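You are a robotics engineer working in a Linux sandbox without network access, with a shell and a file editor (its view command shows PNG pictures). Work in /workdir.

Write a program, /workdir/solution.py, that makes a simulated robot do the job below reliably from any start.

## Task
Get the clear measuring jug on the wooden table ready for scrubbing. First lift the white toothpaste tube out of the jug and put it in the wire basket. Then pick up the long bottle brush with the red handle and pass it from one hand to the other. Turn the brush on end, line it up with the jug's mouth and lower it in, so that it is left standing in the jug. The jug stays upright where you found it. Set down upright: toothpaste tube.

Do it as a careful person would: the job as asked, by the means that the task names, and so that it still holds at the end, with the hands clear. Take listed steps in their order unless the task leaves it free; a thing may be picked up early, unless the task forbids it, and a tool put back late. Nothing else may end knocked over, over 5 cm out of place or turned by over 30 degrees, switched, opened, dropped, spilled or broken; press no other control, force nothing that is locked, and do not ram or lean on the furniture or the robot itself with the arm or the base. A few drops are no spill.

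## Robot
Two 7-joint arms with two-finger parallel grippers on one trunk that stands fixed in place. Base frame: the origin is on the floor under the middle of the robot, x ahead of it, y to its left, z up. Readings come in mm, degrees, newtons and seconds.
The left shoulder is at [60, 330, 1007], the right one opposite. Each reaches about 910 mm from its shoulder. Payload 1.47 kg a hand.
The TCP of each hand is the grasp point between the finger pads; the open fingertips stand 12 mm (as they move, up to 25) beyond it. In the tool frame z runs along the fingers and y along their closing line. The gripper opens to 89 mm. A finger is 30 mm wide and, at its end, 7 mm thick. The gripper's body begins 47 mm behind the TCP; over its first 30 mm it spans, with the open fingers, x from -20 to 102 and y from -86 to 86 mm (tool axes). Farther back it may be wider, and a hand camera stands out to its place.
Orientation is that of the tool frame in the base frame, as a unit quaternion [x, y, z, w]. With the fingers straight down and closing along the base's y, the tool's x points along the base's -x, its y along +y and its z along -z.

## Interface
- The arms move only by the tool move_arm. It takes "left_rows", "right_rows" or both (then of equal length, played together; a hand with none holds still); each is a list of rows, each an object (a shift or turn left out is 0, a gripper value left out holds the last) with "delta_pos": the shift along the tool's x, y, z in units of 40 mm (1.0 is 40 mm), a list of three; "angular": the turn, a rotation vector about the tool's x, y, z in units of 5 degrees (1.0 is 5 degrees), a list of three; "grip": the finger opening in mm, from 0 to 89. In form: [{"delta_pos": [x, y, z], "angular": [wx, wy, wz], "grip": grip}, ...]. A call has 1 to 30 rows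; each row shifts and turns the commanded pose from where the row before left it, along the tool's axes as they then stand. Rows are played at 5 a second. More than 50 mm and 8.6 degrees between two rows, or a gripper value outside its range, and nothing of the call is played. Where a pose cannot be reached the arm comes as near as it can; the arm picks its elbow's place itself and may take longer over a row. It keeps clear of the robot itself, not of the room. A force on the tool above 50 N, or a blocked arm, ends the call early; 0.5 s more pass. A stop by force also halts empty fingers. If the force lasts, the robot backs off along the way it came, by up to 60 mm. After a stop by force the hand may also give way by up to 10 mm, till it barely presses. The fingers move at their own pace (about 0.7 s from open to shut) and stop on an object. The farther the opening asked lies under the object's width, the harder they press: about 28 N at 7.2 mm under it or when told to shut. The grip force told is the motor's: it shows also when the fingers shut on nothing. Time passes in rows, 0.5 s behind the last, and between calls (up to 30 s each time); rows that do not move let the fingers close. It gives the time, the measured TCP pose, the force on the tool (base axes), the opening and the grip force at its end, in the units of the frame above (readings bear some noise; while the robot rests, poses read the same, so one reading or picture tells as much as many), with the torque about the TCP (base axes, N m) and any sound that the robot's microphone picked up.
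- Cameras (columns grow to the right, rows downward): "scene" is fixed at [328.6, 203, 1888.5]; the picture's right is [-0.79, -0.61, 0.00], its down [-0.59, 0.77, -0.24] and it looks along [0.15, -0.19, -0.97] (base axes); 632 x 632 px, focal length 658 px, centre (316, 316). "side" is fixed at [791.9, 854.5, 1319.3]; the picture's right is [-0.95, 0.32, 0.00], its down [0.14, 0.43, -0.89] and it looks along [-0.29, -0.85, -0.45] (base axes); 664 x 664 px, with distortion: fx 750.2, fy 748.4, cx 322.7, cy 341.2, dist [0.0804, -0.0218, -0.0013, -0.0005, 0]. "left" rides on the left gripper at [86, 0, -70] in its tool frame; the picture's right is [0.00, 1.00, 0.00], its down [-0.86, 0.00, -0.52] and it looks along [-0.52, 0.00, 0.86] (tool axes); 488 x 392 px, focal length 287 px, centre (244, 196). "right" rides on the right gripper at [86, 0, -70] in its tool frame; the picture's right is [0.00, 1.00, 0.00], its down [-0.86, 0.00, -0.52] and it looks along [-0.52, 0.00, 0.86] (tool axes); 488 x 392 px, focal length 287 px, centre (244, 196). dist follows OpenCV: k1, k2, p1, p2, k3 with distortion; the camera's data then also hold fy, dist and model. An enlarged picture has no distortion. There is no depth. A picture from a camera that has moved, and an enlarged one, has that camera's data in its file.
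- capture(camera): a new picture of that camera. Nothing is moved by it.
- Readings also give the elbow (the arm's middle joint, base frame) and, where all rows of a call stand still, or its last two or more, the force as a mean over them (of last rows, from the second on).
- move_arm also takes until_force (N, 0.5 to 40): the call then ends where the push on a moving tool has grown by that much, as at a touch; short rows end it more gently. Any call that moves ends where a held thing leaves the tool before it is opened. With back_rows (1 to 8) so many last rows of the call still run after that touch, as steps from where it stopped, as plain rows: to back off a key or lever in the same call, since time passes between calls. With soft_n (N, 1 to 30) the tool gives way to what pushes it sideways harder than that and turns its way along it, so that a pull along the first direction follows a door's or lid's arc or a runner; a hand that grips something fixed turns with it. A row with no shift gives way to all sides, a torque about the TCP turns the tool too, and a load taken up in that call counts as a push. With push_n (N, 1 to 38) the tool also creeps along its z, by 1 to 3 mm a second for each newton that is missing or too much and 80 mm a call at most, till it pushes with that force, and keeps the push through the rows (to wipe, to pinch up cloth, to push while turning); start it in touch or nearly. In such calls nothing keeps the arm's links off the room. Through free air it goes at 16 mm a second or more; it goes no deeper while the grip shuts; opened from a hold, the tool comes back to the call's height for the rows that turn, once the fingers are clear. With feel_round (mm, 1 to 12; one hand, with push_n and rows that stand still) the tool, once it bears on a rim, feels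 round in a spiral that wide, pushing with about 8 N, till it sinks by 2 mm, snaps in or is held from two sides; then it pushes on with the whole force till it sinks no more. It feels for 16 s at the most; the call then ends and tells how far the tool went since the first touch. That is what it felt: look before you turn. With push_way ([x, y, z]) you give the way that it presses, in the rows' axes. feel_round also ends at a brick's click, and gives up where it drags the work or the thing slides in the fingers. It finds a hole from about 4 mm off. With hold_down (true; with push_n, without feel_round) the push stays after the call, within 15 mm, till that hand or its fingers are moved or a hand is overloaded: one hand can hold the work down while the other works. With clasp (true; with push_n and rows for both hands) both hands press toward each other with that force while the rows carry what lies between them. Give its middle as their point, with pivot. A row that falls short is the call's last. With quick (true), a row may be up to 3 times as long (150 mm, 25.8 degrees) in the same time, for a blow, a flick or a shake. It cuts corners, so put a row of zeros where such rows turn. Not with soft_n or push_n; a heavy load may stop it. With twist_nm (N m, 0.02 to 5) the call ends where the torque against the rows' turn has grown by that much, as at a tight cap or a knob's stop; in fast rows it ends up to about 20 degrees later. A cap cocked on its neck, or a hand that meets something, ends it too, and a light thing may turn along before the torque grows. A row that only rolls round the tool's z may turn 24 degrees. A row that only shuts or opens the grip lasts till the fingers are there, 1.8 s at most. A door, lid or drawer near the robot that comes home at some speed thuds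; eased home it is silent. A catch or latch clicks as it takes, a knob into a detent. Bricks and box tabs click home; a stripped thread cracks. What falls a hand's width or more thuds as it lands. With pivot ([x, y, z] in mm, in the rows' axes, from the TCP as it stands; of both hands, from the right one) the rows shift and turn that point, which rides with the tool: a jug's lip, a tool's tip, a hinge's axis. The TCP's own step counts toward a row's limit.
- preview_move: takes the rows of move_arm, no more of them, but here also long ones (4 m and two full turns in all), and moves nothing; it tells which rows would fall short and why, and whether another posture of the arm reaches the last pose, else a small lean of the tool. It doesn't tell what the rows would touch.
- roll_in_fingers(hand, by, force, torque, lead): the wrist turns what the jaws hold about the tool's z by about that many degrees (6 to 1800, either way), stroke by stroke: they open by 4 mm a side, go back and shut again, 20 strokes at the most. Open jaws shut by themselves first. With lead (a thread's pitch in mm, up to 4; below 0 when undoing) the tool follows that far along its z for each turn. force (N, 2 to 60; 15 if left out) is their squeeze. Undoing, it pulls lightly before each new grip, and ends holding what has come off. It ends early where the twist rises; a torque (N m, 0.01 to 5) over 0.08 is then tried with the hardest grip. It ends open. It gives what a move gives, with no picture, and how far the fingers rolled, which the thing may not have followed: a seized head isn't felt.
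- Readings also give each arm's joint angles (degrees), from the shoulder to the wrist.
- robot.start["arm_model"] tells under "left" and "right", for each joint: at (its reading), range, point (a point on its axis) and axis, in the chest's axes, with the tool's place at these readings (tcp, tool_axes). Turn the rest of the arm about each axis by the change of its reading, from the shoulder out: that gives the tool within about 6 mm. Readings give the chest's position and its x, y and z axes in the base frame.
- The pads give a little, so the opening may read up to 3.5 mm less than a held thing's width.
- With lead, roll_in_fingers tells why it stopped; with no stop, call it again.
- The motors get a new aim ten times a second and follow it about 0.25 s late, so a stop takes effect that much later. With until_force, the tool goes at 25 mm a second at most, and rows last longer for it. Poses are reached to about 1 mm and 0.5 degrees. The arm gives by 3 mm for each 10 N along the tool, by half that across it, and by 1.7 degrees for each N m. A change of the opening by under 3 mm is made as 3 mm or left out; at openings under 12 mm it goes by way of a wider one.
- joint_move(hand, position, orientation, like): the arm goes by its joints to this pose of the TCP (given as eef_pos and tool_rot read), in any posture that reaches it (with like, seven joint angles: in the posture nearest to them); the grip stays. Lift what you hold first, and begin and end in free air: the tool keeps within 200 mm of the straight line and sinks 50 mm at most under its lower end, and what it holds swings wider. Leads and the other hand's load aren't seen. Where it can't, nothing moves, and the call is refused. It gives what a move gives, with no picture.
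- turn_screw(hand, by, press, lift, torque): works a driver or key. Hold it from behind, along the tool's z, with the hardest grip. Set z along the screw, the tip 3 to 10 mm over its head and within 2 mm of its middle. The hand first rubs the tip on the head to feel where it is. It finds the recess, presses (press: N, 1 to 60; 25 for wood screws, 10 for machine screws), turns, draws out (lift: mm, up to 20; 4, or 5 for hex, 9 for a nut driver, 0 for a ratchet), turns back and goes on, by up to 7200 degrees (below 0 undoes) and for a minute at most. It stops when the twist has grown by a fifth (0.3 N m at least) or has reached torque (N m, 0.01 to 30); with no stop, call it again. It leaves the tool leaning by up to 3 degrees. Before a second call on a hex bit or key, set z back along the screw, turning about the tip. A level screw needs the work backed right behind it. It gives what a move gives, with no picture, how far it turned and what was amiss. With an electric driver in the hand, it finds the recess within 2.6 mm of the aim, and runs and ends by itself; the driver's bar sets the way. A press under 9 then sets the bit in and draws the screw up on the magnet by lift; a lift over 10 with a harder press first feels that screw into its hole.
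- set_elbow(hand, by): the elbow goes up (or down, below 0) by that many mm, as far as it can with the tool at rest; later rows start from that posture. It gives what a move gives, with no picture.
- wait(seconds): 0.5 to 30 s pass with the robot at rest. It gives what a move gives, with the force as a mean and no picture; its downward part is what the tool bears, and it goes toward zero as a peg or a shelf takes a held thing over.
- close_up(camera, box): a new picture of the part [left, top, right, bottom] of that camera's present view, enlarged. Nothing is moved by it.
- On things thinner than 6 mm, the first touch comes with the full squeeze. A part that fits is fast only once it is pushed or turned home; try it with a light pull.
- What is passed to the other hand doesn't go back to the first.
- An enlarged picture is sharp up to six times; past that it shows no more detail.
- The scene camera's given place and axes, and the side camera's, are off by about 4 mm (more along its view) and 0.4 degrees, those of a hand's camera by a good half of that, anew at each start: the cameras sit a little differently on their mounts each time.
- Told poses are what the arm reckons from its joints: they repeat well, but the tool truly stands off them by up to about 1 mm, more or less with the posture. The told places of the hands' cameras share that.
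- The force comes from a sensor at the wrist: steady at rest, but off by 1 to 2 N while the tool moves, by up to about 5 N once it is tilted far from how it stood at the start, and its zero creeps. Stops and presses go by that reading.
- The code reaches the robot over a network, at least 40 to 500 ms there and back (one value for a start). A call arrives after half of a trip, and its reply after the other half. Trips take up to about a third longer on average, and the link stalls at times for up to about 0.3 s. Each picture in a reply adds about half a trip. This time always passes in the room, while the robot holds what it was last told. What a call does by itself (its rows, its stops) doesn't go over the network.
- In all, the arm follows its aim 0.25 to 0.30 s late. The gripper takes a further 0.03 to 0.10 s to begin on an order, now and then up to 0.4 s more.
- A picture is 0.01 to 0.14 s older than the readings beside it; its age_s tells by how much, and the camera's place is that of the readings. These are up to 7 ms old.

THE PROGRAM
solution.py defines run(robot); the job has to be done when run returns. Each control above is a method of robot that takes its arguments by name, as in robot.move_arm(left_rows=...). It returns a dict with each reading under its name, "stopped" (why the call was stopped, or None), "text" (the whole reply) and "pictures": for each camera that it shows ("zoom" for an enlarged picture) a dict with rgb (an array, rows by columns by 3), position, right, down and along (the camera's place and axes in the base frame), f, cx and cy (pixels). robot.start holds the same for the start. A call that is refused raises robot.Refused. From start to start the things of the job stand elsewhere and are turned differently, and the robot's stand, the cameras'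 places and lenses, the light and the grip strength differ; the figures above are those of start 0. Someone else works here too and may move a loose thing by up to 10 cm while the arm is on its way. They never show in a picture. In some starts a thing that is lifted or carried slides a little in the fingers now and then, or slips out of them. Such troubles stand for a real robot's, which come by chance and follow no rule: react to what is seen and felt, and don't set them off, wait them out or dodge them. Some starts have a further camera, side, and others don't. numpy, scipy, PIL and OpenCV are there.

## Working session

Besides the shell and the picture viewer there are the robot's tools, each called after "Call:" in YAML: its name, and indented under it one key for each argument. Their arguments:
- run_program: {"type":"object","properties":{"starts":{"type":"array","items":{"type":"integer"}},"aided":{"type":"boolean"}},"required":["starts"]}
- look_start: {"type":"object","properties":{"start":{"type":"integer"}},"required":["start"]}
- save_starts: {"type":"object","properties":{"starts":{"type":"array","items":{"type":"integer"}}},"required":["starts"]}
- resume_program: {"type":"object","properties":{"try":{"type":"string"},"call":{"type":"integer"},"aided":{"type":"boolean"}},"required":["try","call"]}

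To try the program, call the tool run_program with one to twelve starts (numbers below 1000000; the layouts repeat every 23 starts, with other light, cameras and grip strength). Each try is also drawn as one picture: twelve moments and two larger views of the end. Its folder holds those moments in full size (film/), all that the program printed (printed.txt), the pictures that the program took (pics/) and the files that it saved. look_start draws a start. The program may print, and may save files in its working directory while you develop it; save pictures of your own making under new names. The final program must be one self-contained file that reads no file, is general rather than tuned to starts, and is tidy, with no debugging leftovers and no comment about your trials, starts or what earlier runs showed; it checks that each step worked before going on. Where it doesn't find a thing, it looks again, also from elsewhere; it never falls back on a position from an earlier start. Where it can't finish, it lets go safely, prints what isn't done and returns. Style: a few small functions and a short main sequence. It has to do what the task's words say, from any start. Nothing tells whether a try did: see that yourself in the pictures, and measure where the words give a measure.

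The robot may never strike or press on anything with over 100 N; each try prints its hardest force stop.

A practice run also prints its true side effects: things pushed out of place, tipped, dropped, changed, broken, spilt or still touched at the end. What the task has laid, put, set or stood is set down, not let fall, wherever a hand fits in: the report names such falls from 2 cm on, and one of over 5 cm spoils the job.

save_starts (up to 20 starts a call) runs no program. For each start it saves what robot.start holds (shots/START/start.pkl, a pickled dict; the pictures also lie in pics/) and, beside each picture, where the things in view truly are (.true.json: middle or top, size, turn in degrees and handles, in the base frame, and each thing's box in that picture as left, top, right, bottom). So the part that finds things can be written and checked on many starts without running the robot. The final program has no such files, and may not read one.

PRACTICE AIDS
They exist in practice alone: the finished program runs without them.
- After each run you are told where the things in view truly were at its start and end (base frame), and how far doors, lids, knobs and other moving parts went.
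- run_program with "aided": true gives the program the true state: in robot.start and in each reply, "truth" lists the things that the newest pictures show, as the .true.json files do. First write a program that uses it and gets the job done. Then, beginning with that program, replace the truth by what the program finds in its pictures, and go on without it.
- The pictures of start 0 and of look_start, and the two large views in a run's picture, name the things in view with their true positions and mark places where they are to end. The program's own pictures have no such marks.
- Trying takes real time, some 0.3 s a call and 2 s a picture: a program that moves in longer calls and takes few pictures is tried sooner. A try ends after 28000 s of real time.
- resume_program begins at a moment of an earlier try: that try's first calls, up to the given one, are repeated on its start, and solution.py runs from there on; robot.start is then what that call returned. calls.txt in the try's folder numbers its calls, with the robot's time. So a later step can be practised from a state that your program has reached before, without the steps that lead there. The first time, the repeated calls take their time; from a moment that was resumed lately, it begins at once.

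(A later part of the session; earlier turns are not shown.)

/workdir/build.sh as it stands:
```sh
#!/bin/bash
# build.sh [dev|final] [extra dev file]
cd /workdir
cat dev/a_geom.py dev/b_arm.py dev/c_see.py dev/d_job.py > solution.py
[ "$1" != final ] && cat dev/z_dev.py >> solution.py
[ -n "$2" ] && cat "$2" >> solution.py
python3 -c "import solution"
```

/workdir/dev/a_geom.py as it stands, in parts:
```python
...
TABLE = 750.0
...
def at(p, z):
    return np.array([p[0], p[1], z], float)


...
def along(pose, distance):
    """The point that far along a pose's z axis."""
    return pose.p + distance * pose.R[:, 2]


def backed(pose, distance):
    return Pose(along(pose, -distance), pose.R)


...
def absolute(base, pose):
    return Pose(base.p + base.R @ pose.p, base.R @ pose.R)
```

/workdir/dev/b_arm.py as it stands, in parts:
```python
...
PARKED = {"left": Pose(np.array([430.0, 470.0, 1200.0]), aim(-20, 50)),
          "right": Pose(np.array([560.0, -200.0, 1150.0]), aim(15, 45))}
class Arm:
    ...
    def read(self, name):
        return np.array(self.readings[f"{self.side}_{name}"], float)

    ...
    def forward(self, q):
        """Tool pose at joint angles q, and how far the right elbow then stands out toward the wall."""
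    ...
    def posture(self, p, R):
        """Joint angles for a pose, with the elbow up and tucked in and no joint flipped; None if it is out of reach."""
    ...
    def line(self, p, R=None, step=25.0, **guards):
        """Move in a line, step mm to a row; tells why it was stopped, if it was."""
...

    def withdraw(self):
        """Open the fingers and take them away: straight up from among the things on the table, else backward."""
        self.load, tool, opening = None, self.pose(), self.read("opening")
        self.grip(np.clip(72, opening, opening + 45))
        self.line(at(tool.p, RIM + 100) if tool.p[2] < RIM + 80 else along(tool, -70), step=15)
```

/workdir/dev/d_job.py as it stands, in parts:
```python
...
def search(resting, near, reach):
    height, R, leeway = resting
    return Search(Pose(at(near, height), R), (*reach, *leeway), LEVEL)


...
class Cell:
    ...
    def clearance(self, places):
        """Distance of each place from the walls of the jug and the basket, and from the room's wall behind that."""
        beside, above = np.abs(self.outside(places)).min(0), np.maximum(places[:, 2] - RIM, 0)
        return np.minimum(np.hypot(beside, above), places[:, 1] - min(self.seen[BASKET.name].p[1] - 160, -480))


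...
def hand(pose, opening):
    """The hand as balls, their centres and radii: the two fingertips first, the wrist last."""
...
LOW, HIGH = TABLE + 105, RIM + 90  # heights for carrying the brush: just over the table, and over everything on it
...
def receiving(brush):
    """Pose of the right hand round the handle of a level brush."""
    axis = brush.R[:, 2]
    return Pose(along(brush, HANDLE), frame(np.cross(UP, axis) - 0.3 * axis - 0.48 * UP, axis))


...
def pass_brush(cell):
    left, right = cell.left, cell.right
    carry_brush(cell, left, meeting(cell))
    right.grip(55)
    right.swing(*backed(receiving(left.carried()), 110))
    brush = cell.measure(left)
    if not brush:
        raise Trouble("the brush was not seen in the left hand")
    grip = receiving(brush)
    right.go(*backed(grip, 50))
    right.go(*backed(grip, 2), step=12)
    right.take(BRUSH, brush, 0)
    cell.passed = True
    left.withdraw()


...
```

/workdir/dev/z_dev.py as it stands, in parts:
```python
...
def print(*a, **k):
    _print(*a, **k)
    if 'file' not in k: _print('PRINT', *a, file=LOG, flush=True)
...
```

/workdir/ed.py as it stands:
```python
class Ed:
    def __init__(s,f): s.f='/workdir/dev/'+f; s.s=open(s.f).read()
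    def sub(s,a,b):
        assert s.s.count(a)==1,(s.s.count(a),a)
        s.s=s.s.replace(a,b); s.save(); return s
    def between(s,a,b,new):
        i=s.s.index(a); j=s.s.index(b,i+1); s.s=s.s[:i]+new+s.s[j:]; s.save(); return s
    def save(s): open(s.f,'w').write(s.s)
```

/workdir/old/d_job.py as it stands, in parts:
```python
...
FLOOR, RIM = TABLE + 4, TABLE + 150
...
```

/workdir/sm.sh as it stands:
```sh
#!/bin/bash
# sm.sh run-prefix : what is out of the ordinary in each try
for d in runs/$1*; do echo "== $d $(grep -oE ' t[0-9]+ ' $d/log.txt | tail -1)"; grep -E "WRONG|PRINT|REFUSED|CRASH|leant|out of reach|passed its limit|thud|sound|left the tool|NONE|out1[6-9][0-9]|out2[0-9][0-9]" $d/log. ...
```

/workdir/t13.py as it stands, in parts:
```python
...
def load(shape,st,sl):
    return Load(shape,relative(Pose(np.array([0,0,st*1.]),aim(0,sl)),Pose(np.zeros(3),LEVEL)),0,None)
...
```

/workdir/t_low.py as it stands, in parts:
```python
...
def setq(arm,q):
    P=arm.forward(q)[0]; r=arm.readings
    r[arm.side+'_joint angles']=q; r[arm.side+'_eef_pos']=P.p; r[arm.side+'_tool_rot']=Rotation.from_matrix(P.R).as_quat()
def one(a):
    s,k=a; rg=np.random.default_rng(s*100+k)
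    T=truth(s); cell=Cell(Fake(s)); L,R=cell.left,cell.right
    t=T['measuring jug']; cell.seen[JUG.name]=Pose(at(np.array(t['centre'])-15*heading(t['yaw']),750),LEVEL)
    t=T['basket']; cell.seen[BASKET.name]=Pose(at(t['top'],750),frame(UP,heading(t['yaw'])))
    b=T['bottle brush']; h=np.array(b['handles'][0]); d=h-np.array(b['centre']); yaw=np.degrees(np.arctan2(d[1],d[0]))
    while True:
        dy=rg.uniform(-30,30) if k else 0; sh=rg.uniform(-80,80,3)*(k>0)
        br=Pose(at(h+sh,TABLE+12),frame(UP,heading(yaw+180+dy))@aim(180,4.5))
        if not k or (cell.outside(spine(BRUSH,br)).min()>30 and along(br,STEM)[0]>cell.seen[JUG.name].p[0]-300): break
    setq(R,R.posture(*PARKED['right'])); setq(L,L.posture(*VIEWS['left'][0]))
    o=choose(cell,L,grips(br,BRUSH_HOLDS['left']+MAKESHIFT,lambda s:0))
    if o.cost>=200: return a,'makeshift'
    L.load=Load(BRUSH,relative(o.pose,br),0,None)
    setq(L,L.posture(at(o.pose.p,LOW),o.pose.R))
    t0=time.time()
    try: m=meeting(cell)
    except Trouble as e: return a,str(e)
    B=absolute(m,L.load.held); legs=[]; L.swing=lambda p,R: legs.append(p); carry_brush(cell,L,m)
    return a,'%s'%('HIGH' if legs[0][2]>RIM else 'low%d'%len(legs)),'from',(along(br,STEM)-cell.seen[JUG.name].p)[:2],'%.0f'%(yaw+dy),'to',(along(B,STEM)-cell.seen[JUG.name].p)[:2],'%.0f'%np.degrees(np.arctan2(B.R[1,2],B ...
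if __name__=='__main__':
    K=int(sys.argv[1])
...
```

Call:
run_program:
  starts: [201,111,10,7]
  aided: true

```text
start 201: the program ran to its end; ended at 142 s after 97 calls; force stops 0; side effects: none; picture: runs/037_start201/film.png
truly, at the start (base frame, mm): toothpaste tube middle [780.0, -13.0, 836.0], turned -90.0 degrees; basket top [650.0, -402.0, 755.0], turned 8.0 degrees; bottle brush middle [677.0, 269.0, 782.0], turned 27.0 degrees; measuring jug middle [780.0, -28.0, 822.0], turned -90.0 degrees
truly, at the end (base frame, mm): toothpaste tube middle [647.0, -407.0, 837.0], turned -95.0 degrees; basket top [650.0, -402.0, 755.0], turned 8.0 degrees; bottle brush middle [778.0, -3.0, 915.0], turned -66.0 degrees; measuring jug middle [780.0, -28.0, 822.0], turned -90.0 degrees; wire basket middle [650.0, -402.0, 825.0], turned 8.0 degrees; yellow bottle lid middle [1044.0, 182.0, 907.0], turned to -0.0 degrees (shut 0.0, open 150.0)
truly, parts that move: navy bottle lid turns from 0 (shut) to 150 (open) degrees: -0 at the start, -0 to -0 on the way, -0 at the end; navy bottle lid turns from 0 (shut) to 150 (open) degrees: -0 at the start, -0 to -0 on the way, -0 at the end; cream bottle lid turns from 0 (shut) to 150 (open) degrees: -0 at the start, -0 to -0 on the way, -0 at the end; yellow bottle lid turns from 0 (shut) to 150 (open) degrees: -0 at the start, -0 to -0 on the way, -0 at the end; navy bottle lid turns from 0 (shut) to 150 (open) degrees: -0 at the start, -0 to -0 on the way, -0 at the end
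Done.

start 111: the program ran to its end; ended at 198 s after 130 calls; force stops 0; side effects: none; picture: runs/037_start111/film.png
truly, at the start (base frame, mm): toothpaste tube middle [730.0, 132.0, 836.0], turned -90.0 degrees; basket top [558.0, -243.0, 755.0], turned -135.0 degrees; bottle brush middle [507.0, 210.0, 782.0], turned 78.0 degrees; measuring jug middle [730.0, 117.0, 822.0], turned -90.0 degrees
truly, at the end (base frame, mm): toothpaste tube middle [562.0, -250.0, 837.0], turned -83.0 degrees; basket top [558.0, -243.0, 755.0], turned -135.0 degrees; bottle brush middle [731.0, 141.0, 915.0], turned -56.0 degrees; measuring jug middle [730.0, 117.0, 822.0], turned -90.0 degrees; wire basket middle [558.0, -243.0, 825.0], turned -135.0 degrees; yellow bottle lid middle [994.0, 327.0, 907.0], turned to -0.0 degrees (shut 0.0, open 150.0)
truly, parts that move: navy bottle lid turns from 0 (shut) to 150 (open) degrees: -0 at the start, -0 to -0 on the way, -0 at the end; navy bottle lid turns from 0 (shut) to 150 (open) degrees: -0 at the start, -0 to -0 on the way, -0 at the end; cream bottle lid turns from 0 (shut) to 150 (open) degrees: -0 at the start, -0 to -0 on the way, -0 at the end; yellow bottle lid turns from 0 (shut) to 150 (open) degrees: -0 at the start, -0 to -0 on the way, -0 at the end; navy bottle lid turns from 0 (shut) to 150 (open) degrees: -0 at the start, -0 to -0 on the way, -0 at the end
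move_brush: the brush slipped out of the left hand
move_brush: the brush slipped out of the left hand
Done.

start 10: the program ran to its end; ended at 151 s after 99 calls; force stops 0; side effects: none; picture: runs/037_start10/film.png
truly, at the start (base frame, mm): toothpaste tube middle [730.0, 74.0, 836.0], turned -90.0 degrees; basket top [509.0, -226.0, 755.0], turned 82.0 degrees; bottle brush middle [466.0, 155.0, 782.0], turned -94.0 degrees; measuring jug middle [730.0, 59.0, 822.0], turned -90.0 degrees; wire basket middle [509.0, -226.0, 825.0], turned 82.0 degrees
truly, at the end (base frame, mm): toothpaste tube middle [543.0, -214.0, 837.0], turned -76.0 degrees; basket top [509.0, -226.0, 755.0], turned 82.0 degrees; bottle brush middle [725.0, 80.0, 915.0], turned -59.0 degrees; measuring jug middle [730.0, 59.0, 822.0], turned -90.0 degrees; wire basket middle [509.0, -226.0, 825.0], turned 82.0 degrees; yellow bottle lid middle [994.0, 270.0, 907.0], turned to -0.0 degrees (shut 0.0, open 150.0)
truly, parts that move: navy bottle lid turns from 0 (shut) to 150 (open) degrees: -0 at the start, -0 to -0 on the way, -0 at the end; navy bottle lid turns from 0 (shut) to 150 (open) degrees: -0 at the start, -0 to -0 on the way, -0 at the end; cream bottle lid turns from 0 (shut) to 150 (open) degrees: -0 at the start, -0 to -0 on the way, -0 at the end; yellow bottle lid turns from 0 (shut) to 150 (open) degrees: -0 at the start, -0 to -0 on the way, -0 at the end; navy bottle lid turns from 0 (shut) to 150 (open) degrees: -0 at the start, -0 to -0 on the way, -0 at the end
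Done.

start 7: the program ran to its end; ended at 194 s after 115 calls; force stops 0; side effects: none; picture: runs/037_start7/film.png
truly, at the start (base frame, mm): toothpaste tube middle [730.0, 130.0, 836.0], turned -90.0 degrees; basket top [573.0, -114.0, 755.0], turned -178.0 degrees; bottle brush middle [569.0, 223.0, 782.0], turned -99.0 degrees; measuring jug middle [730.0, 115.0, 822.0], turned -90.0 degrees; wire basket middle [573.0, -114.0, 825.0], turned -178.0 degrees
truly, at the end (base frame, mm): toothpaste tube middle [568.0, -112.0, 837.0], turned -68.0 degrees; basket top [573.0, -114.0, 755.0], turned -178.0 degrees; bottle brush middle [731.0, 141.0, 915.0], turned -56.0 degrees; measuring jug middle [730.0, 115.0, 822.0], turned -90.0 degrees; wire basket middle [573.0, -114.0, 825.0], turned -178.0 degrees; yellow bottle lid middle [994.0, 326.0, 907.0], turned to -0.0 degrees (shut 0.0, open 150.0)
truly, parts that move: navy bottle lid turns from 0 (shut) to 150 (open) degrees: -0 at the start, -0 to -0 on the way, -0 at the end; navy bottle lid turns from 0 (shut) to 150 (open) degrees: -0 at the start, -0 to -0 on the way, -0 at the end; cream bottle lid turns from 0 (shut) to 150 (open) degrees: -0 at the start, -0 to -0 on the way, -0 at the end; yellow bottle lid turns from 0 (shut) to 150 (open) degrees: -0 at the start, -0 to -0 on the way, -0 at the end; navy bottle lid turns from 0 (shut) to 150 (open) degrees: -0 at the start, -0 to -0 on the way, -0 at the end
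move_brush: the brush slipped out of the left hand
Done.
```

```bash
cd /workdir && for s in 111 7 10; do echo "== $s"; python3 - runs/037_start$s/log.txt <<'E'
import sys,re
L=open(sys.argv[1]).read().split('\n')
i=next(k for k,l in enumerate(L) if l.startswith('move L') and re.search(r'\[\s*\d+\s+-?\d+\s+7[6-9]\d\]',l))
for l in L[i:]:
    if l.startswith(('wait','SPOT')) and 'brush' not in l: continue
    l=re.sub(r' +',' ',l).replace('[ ','['); l=re.sub(r' q \[[^]]*\] out-?\d+','',l)
    print(l[:150])
    if '1222]' in l: break
E
done; ./sm.sh 037
```

```text
== 111
move L t86 [500 175 780] y78 p85 F [-0.1 0. 0.3] op 34.0 0.1 
move L t87 [500 175 780] y78 p85 F [-0.1 0. 0.3] op 3.2 22.0 
move L t88 [500 175 853] y80 p86 F [0.2 0.4 -0.5] op 0.0 20.1 stopped in row 4 (left hand): the held thing left the tool; the commanded pose i 
PRINT move_brush: the brush slipped out of the left hand
move R t90 [512 -213 1199] y15 p45 F [0.8 0.6 -0.3] op 71.6 0.1 
join R t91 [560 -200 1150] y15 p45 F [0.8 0.5 -0.4] op 72.0 0.0 
move L t92 [500 175 853] y80 p86 F [-0.1 0.1 -0.2] op 45.2 0.0 
move L t95 [499 175 1000] y80 p86 F [-0.3 0.2 -0.1] op 45.2 0.0 
join L t98 [430 470 1200] y-20 p50 F [0.9 0.2 -0.3] op 45.2 0.0 
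join L t100 [480 260 1200] y-5 p48 F [1. 0.1 0.4] op 45.2 0.1 
SPOT#15 brush left t100 0.63/0.63/0.67 ok p [486 98 762] tilt 94 (true 100) err [2 -1 -1] 5deg
CHOSE cost 2 room 108 [510. 178. 780.] z [2.2 7.5 -99.7] x [27.5 95.8 7.8] 0.2s
join L t106 [506 164 970] y76 p85 F [-0.2 0.2 0.2] op 45.2 0.0 
move L t107 [506 164 970] y76 p85 F [-0.4 0.2 0. ] op 34.0 0.1 
SPOT#16 brush left t107 0.75/0.75 ok p [487 102 762] tilt 94 (true 100) err [3 3 -1] 5deg
move L t109 [508 178 830] y76 p85 F [-0.2 0.1 0. ] op 34.0 0.0 
SPOT#17 brush left t109 0.71/0.71 ok p [487 103 762] tilt 94 (true 100) err [3 4 -1] 5deg
move L t112 [511 184 780] y70 p86 F [-0.5 0.3 0.1] op 34.0 0.0 
move L t113 [511 184 780] y70 p86 F [-0.6 0.3 0.3] op 3.2 22.1 
move L t115 [510 184 854] y70 p86 F [-0.5 0. -0.6] op 0.0 19.4 stopped in row 4 (left hand): the held thing left the tool; the commanded pose i 
PRINT move_brush: the brush slipped out of the left hand
move R t116 [512 -213 1199] y15 p45 F [0.6 0.5 -0.4] op 71.6 0.1 
join R t117 [560 -200 1150] y15 p45 F [0.7 0.5 -0.6] op 72.0 0.1 
move L t118 [510 184 854] y70 p86 F [-0.1 0. -0.7] op 44.4 0.1 
move L t121 [511 184 1001] y70 p86 F [-0.4 -0.5 -0.5] op 44.4 0.0 
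join L t125 [430 470 1200] y-20 p50 F [0.8 0.2 0. ] op 44.4 0.0 
join L t126 [480 260 1200] y-5 p48 F [0.7 0.4 0. ] op 44.4 0.1 
SPOT#19 brush left t126 0.63/0.63/0.67 ok p [491 99 762] tilt 94 (true 100) err [2 1 -1] 5deg
CHOSE cost 2 room 96 [522. 177. 780.] z [2.9 7.3 -99.7] x [37.1 92.5 7.8] 0.2s
join L t132 [516 163 970] y68 p85 F [-0.4 0.5 -0.1] op 44.4 0.1 
move L t133 [516 163 970] y68 p85 F [0. 0. -0.1] op 33.6 0.0 
SPOT#20 brush left t133 0.76/0.76 ok p [490 98 762] tilt 94 (true 100) err [1 0 -1] 5deg
move L t135 [520 171 829] y69 p86 F [-0.6 0.1 -0.5] op 33.6 0.1 
SPOT#21 brush left t135 0.72/0.72 ok p [491 98 762] tilt 94 (true 100) err [2 0 -1] 5deg
move L t138 [522 176 781] y67 p86 F [-0.7 0.2 -0.4] op 33.6 0.0 
move L t139 [522 176 781] y67 p86 F [-0.5 0.4 -0.4] op 3.2 22.0 
move L t141 [522 176 856] y67 p86 F [-0.6 -0.1 -0.8] op 3.2 21.3 
join L t143 [600 332 866] y-175 p55 F [0. -1.3 -0.5] op 3.2 22.5 
move R t144 [560 -200 1150] y15 p45 F [0.8 0.4 -0.3] op 54.8 0.0 
join R t147 [508 198 901] y22 p25 F [0.5 0.5 0.2] op 54.8 0.1 
SPOT#22 brush right t147 0.74/0.74 ok p [602 246 858] tilt 92 (true 94) err [1 2 2] 2deg
move R t148 [560 220 879] y20 p24 F [0.6 0.4 -0.1] op 54.8 0.0 
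move R t150 [601 235 859] y20 p24 F [0.6 0.1 0. ] op 54.8 0.0 
move R t152 [601 234 858] y20 p24 F [-0.8 0.8 -1.9] op 17.2 24.2 
move L t154 [603 331 871] y-175 p55 F [0.1 -1.4 -0.2] op 47.6 0.1 
move L t157 [598 330 966] y-175 p55 F [-0.3 -1.3 -0.1] op 47.6 0.1 ['left hand out of reach, approached as far as the arm can: row 8 (row 8: the arm i
join L t160 [430 470 1200] y-20 p50 F [1.4 -0.3 -0.2] op 47.6 0.1 
move R t163 [601 234 988] y20 p24 F [0.7 0.4 -1. ] op 17.2 25.1 
REFUSED joint_move right [680. 0. 1222.] it found no way there; nothing moved
join R t163 [601 234 988] y20 p24 F [0.7 0.4 -1. ] op 17.2 25.1 
join R t166 [694 132 1209] y20 p-4 F [0.7 0. -0.8] op 17.2 24.9 
join R t168 [680 1 1221] y28 p0 F [0.3 -0.1 -1. ] op 17.2 25.2 
join R t171 [680 0 1221] y28 p-0 F [0.6 -0.2 -1. ] op 17.2 24.7 
move R t173 [731 128 1218] y34 p14 F [0.5 -0.3 -0.8] op 17.2 25.0 
move L t174 [430 470 1200] y-20 p50 F [1. -0.3 0.2] op 88.8 0.2 
join L t176 [634 402 1140] y-70 p-5 F [3. -3.5 1.1] op 88.4 0.0 
SPOT#24 brush left t176 0.74/0.73 ok p [730 128 1215] tilt 1 (true 5) err [-2 -1 -1] 5deg
move R t185 [732 129 1099] y35 p14 F [0.6 0.2 -0.9] op 17.2 25.0 
move R t189 [733 130 1030] y34 p14 F [0.7 0.1 0.3] op 17.2 24.7 stopped in row 20 (right hand): the force on the tool changed by as much as was 
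move R t192 [733 130 1030] y34 p14 F [0.5 -0.1 -0.3] op 62.4 0.0 
move R t193 [676 91 1047] y34 p14 F [0.6 -0.1 -0.3] op 62.4 0.0 
join R t195 [572 23 1099] y34 p15 F [0.8 -0.1 -0.3] op 62.4 0.0 
move R t196 [573 23 1100] y34 p15 F [0.6 0. -0.3] op 71.6 0.1 
SPOT#25 brush left+right t196 0.76/0.81 ok p [733 135 1028] tilt 1 (true 5) err [-3 2 -1] 5deg
PRINT Done.

== 7
move L t98 [574 250 780] y-99 p86 F [-0.1 0. -0.1] op 33.9 0.0 
move L t99 [574 250 780] y-99 p86 F [-0.1 -0.1 0. ] op 3.2 24.6 
move L t101 [573 250 855] y-99 p86 F [-0.4 -0.1 -1.2] op 3.2 25.8 
join L t105 [592 369 864] y152 p89 F [-0.7 1.8 0.1] op 0.0 22.5 stopped (left hand): the held thing left the tool; the commanded pose is now the 
PRINT move_brush: the brush slipped out of the left hand
move R t107 [512 -213 1200] y15 p45 F [0.1 -0.3 -0.5] op 71.5 0.0 
join R t108 [560 -200 1150] y15 p45 F [0. -0.4 0.1] op 71.5 0.1 
move L t109 [592 366 864] y158 p89 F [-0.1 -0.2 -0.1] op 44.5 0.1 
move L t112 [592 365 1000] y158 p89 F [-0.1 -0.2 0. ] op 44.5 0.1 
join L t114 [430 470 1200] y-20 p50 F [-0.2 -0.2 0. ] op 44.5 0.0 
join L t116 [480 260 1200] y-5 p48 F [-0.3 -0.3 0. ] op 44.5 0.1 
SPOT#15 brush left t116 0.61/0.61/0.74 ok p [677 326 762] tilt 94 (true 100) err [3 1 -1] 5deg
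CHOSE cost 2 room 108 [614. 381. 780.] z [-5.9 5.2 -99.7] x [74.7 -66. -7.8] 0.2s
join L t122 [625 372 970] y137 p86 F [0.1 -0.5 -0.4] op 44.5 0.0 
move L t124 [624 371 970] y135 p86 F [0. -0.2 -0.1] op 33.6 0.1 
SPOT#16 brush left t124 0.67/0.67 ok p [674 326 762] tilt 94 (true 100) err [0 1 -1] 5deg
move L t126 [614 379 830] y141 p85 F [-0.1 0.1 -0.8] op 33.6 0.0 
SPOT#17 brush left t126 0.48/0.48 NONE p [672 328 762] tilt 94 (true 100) err [-2 3 -1] 5deg
move L t130 [608 384 780] y139 p85 F [-0.5 0.1 0.1] op 33.6 0.1 
move L t131 [609 384 780] y139 p85 F [-0.2 -0.1 0.1] op 3.2 24.5 
move L t133 [608 384 854] y141 p85 F [0. 0. -1.3] op 3.2 25.4 
join L t135 [599 332 864] y-176 p55 F [-0.1 -0.2 -0.9] op 3.2 24.3 
move R t136 [560 -200 1150] y15 p45 F [-0.1 -0.4 -0.1] op 54.7 0.0 
join R t139 [507 200 901] y22 p25 F [-0.3 -0.5 -0.4] op 54.7 0.0 
SPOT#18 brush right t139 0.74/0.74 ok p [601 244 857] tilt 94 (true 95) err [2 1 2] 1deg
move R t141 [558 219 877] y19 p24 F [-0.4 -0.3 -0.1] op 54.7 0.1 
move R t143 [600 233 858] y19 p24 F [-0.2 -0.4 -0.1] op 54.7 0.1 
move R t144 [599 232 855] y18 p24 F [-0.2 1.1 -0.2] op 17.3 27.7 
move L t146 [599 332 866] y-176 p55 F [-0.2 0. -0.1] op 48.0 0.0 
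move L t148 [598 333 964] y-176 p55 F [-0.3 0.2 -0.1] op 48.0 0.1 ['left hand out of reach, approached as far as the arm can: row 7 (row 7: the arm is
join L t151 [430 470 1200] y-20 p50 F [0.2 -0.2 0.1] op 48.0 0.1 
move R t154 [599 231 989] y19 p24 F [-0.2 -0.4 -1. ] op 17.3 27.7 
REFUSED joint_move right [680. 0. 1222.] it found no way there; nothing moved
join R t154 [599 231 989] y19 p24 F [-0.2 -0.4 -1. ] op 17.3 27.7 
join R t156 [693 126 1201] y20 p-3 F [-0.4 -0.5 -1.1] op 17.3 27.9 
join R t158 [680 0 1221] y28 p-0 F [-0.1 -0.6 -1.1] op 17.3 27.8 
join R t161 [680 0 1222] y28 p-0 F [-0.3 -0.5 -1.2] op 17.3 27.3 
== 10
move L t86 [470 181 780] y-97 p85 F [0.1 0. 0.3] op 34.0 0.1 
move L t88 [470 181 780] y-97 p85 F [0.1 -0.1 0.2] op 3.1 17.7 
move L t89 [470 181 855] y-98 p85 F [0.1 0. -0.5] op 3.1 17.4 
join L t91 [592 364 855] y-97 p85 F [0. -0.4 -0.6] op 3.1 18.5 
join L t96 [592 362 867] y74 p90 F [0. -0.1 -0.5] op 3.1 17.9 
join L t98 [599 272 864] y-175 p55 F [0. -0.2 -0.5] op 3.1 17.5 
move R t99 [560 -200 1150] y15 p45 F [0.3 -0.1 -0.2] op 54.7 0.1 
join R t101 [508 142 901] y22 p25 F [0.2 -0.1 -0.1] op 54.7 0.0 
SPOT#14 brush right t101 0.68/0.68 ok p [601 187 856] tilt 93 (true 95) err [1 1 1] 2deg
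move R t103 [558 160 876] y20 p24 F [0. 0.4 -0.2] op 54.7 0.0 
move R t104 [600 176 856] y20 p24 F [0.1 -0.1 0.1] op 54.7 0.1 
move R t106 [600 176 856] y20 p24 F [-1.5 0.6 -0.6] op 17.3 21.3 
move L t108 [600 273 866] y-176 p55 F [-0.1 -0.2 -0.1] op 47.3 0.1 
move L t110 [598 274 961] y-175 p55 F [-0.1 0. -0.4] op 47.3 0.0 ['left hand out of reach, approached as far as the arm can: row 7 (row 7: the arm is 
join L t114 [430 470 1200] y-20 p50 F [-0.1 0. 0.2] op 47.3 0.0 
move R t117 [599 177 989] y20 p24 F [0.2 0.4 -0.8] op 17.3 21.0 
join R t120 [680 0 1222] y28 p0 F [0.4 0.4 -0.3] op 17.3 21.4 
== runs/037_start10  t149 
move L t110 [598 274 961] y-175 p55 op 47.3 0.0 q [3 63 1 21 5 131 101] out0 ['left hand out of reach, approached as far as the arm can: row 7 (row 7: the arm is stretched; short by 8.0 mm a
PRINT Done.
== runs/037_start111  t196 
join R t12 [520 -250 1250] y5 p62 op 88.8 0.1 q [8 -18 2 99 -2 71 6] out173 
move L t88 [500 175 853] y80 p86 op 0.0 20.1 q [18 9 2 126 -6 46 103] out0 stopped in row 4 (left hand): the held thing left the tool; the commanded pose i 
PRINT move_brush: the brush slipped out of the left hand
move L t115 [510 184 854] y70 p86 op 0.0 19.4 q [16 9 3 125 -7 45 98] out0 stopped in row 4 (left hand): the held thing left the tool; the commanded pose i 
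PRINT move_brush: the brush slipped out of the left hand
move L t157 [598 330 966] y-175 p55 op 47.6 0.1 q [-1 62 -1 22 4 131 95] out0 ['left hand out of reach, approached as far as the arm can: row 8 (row 8: the arm is stretched; short by 15.0 mm
REFUSED joint_move right [680. 0. 1222.] it found no way there; nothing moved
PRINT Done.
== runs/037_start201  t140 
join R t12 [520 -251 1250] y5 p62 op 88.7 0.1 q [8 -18 2 99 -2 71 6] out188 
move L t102 [615 189 954] y-155 p55 op 48.1 0.0 q [4 66 8 19 14 124 129] out0 ['left hand out of reach, approached as far as the arm can: row 7 (row 7: the arm is stretched; short by 13.0 mm
PRINT Done.
== runs/037_start7  t191 
REFUSED joint_move left [480. 260. 1200.] it found no way there; nothing moved
join L t105 [592 369 864] y152 p89 op 0.0 22.5 q [-5 19 1 109 -1 52 -36] out0 stopped (left hand): the held thing left the tool; the commanded pose is now the 
PRINT move_brush: the brush slipped out of the left hand
SPOT#17 brush left t126 0.48/0.48 NONE p [672 328 762] tilt 94 (true 100) err [-2 3 -1] 5deg
move L t148 [598 333 964] y-176 p55 op 48.0 0.1 q [-2 62 3 22 0 130 -85] out0 ['left hand out of reach, approached as far as the arm can: row 7 (row 7: the arm is stretched; short by 5.0 mm 
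REFUSED joint_move right [680. 0. 1222.] it found no way there; nothing moved
PRINT Done.
```

View /workdir/runs/037_start10/film.png

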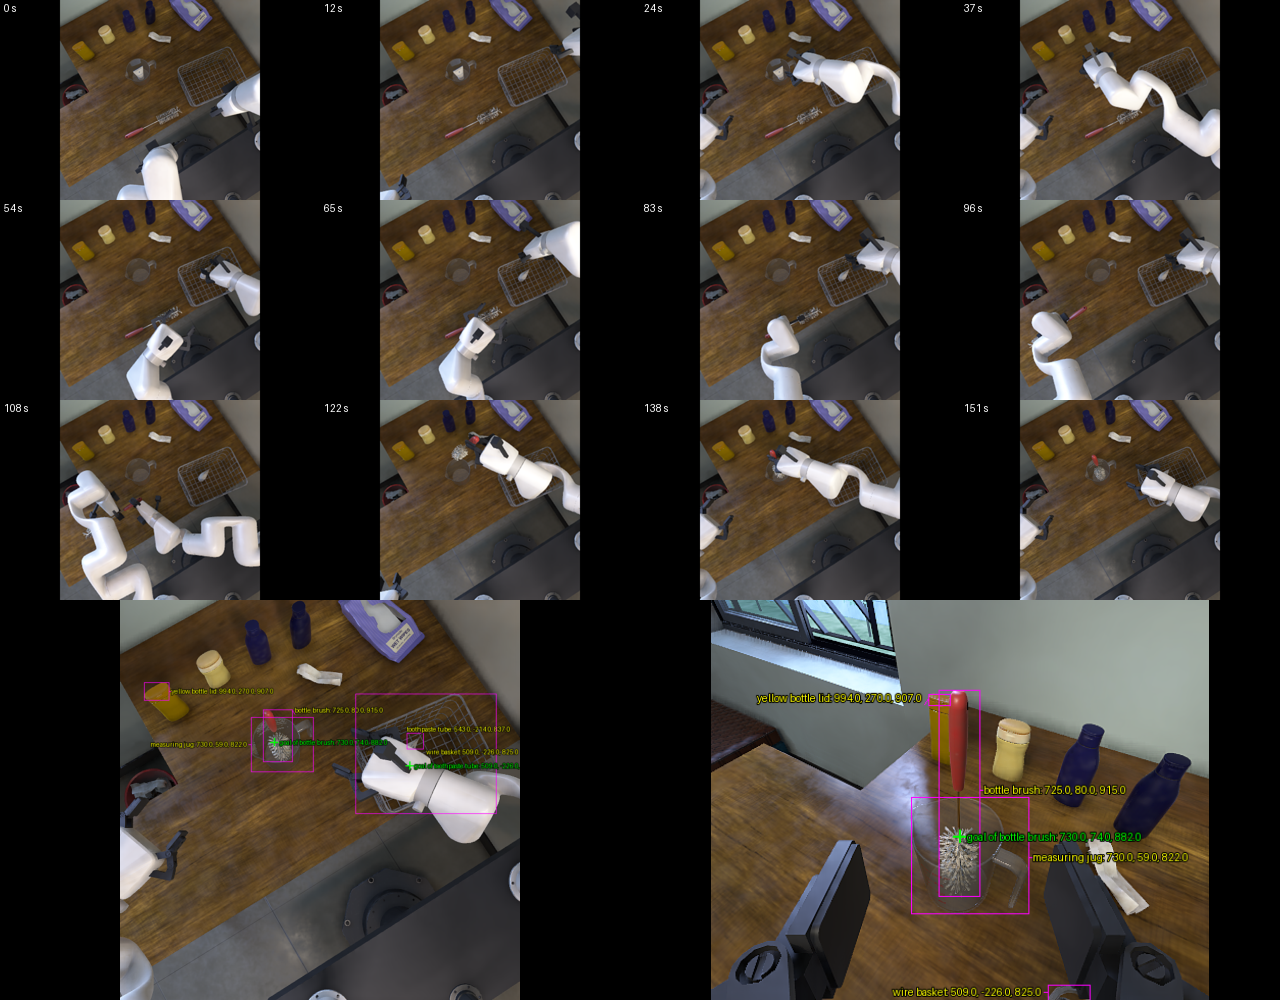

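```bash
cd /workdir && python3 - <<'E'
from ed import Ed
b=Ed('b_arm.py')
b.sub("def withdraw(self):","def withdraw(self, height=RIM + 100):").sub("self.line(at(tool.p, RIM + 100) if","self.line(at(tool.p, height) if")
Ed('d_job.py').sub("    cell.passed = True\n    left.withdraw()","    cell.passed = True\n    left.withdraw(LOW + 75)")
s=open('t_low.py').read()
a=s.index("    B=absolute(m"); b=s.index("if __name__")
s=s[:a]+'''    B=absolute(m,L.load.held); g=receiving(B); cr,rr=hand(g,20)
    setq(L,L.posture(*m)); q0=L.posture(at(m.p,LOW+75),m.R)
    if q0 is None:
        sol=least_squares(lambda q:np.r_[L.forward(q)[0].p-at(m.p,LOW+75),250*Rotation.from_matrix(L.forward(q)[0].R@m.R.T).as_rotvec(),0.05*(q-L.read('joint angles'))],L.read('joint angles')); q0=sol.x
    setq(L,q0); q1=L.posture(*PARKED['left']); d1=d2=999
    sp=along(B,np.linspace(-275,55,40)[:,None]); sr=np.where(np.linspace(-275,55,40)<-150,26,np.where(np.linspace(-275,55,40)<-56,2,11))
    for q in np.linspace(q0,q1,40):
        c,r=hand(L.forward(q)[0],48); d1=min(d1,(cdist(c,sp)-r[:,None]-sr).min()); d2=min(d2,(cdist(c,cr)-r[:,None]-rr).min())
    # right hand's swing in
    qa=R.read('joint angles'); qb=R.posture(*backed(g,110)); d3=d4=999; cl,rl=hand(m,6)
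    for q in np.linspace(qa,qb,40):
        c,r=hand(R.forward(q)[0],55); d3=min(d3,(cell.clearance(c)-r).min(),(c[:,2]-r).min()-TABLE); d4=min(d4,(cdist(c,sp)-r[:,None]-sr).min())
    return a,'low','q4 %.0f'%q0[3],'left-brush %.0f left-right %.0f  right-walls %.0f right-brush %.0f'%(d1,d2,d3,d4)
'''+s[b:]
open('t_low2.py','w').write(s)
E
./build.sh final; OMP_NUM_THREADS=1 python3 t_low2.py 1
```

```text
(0, 0) low q4 44 left-brush 37 left-right 70  right-walls 103 right-brush 63
(1, 0) low q4 68 left-brush 37 left-right 70  right-walls 88 right-brush 51
(2, 0) low q4 44 left-brush 37 left-right 70  right-walls 103 right-brush 62
(3, 0) low q4 44 left-brush 37 left-right 70  right-walls 103 right-brush 63
(4, 0) low q4 23 left-brush 35 left-right 70  right-walls 103 right-brush 63
(5, 0) low q4 23 left-brush 35 left-right 70  right-walls 103 right-brush 63
(6, 0) low q4 44 left-brush 37 left-right 70  right-walls 103 right-brush 62
(7, 0) low q4 44 left-brush 37 left-right 70  right-walls 64 right-brush 63
(8, 0) low q4 35 left-brush 37 left-right 70  right-walls 47 right-brush 59
(9, 0) low q4 23 left-brush 35 left-right 70  right-walls 103 right-brush 63
(10, 0) low q4 43 left-brush 37 left-right 70  right-walls 78 right-brush 61
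(11, 0) low q4 35 left-brush 37 left-right 70  right-walls 103 right-brush 60
(12, 0) low q4 44 left-brush 37 left-right 70  right-walls 103 right-brush 62
(13, 0) low q4 41 left-brush 37 left-right 70  right-walls 102 right-brush 66
(14, 0) low q4 44 left-brush 37 left-right 70  right-walls 103 right-brush 62
(15, 0) low q4 42 left-brush 37 left-right 70  right-walls 78 right-brush 60
(16, 0) low q4 40 left-brush 37 left-right 70  right-walls 103 right-brush 60
(17, 0) low q4 38 left-brush 37 left-right 70  right-walls 96 right-brush 74
(18, 0) low q4 44 left-brush 37 left-right 70  right-walls 103 right-brush 62
(19, 0) low q4 44 left-brush 37 left-right 70  right-walls 103 right-brush 63
(20, 0) low q4 41 left-brush 37 left-right 70  right-walls 85 right-brush 74
(21, 0) low q4 23 left-brush 35 left-right 70  right-walls 103 right-brush 63
(22, 0) low q4 23 left-brush 34 left-right 70  right-walls 103 right-brush 63
Counter({'low': 23})
```

```bash
cd /workdir && ./build.sh dev
```

```text
(no output)
```

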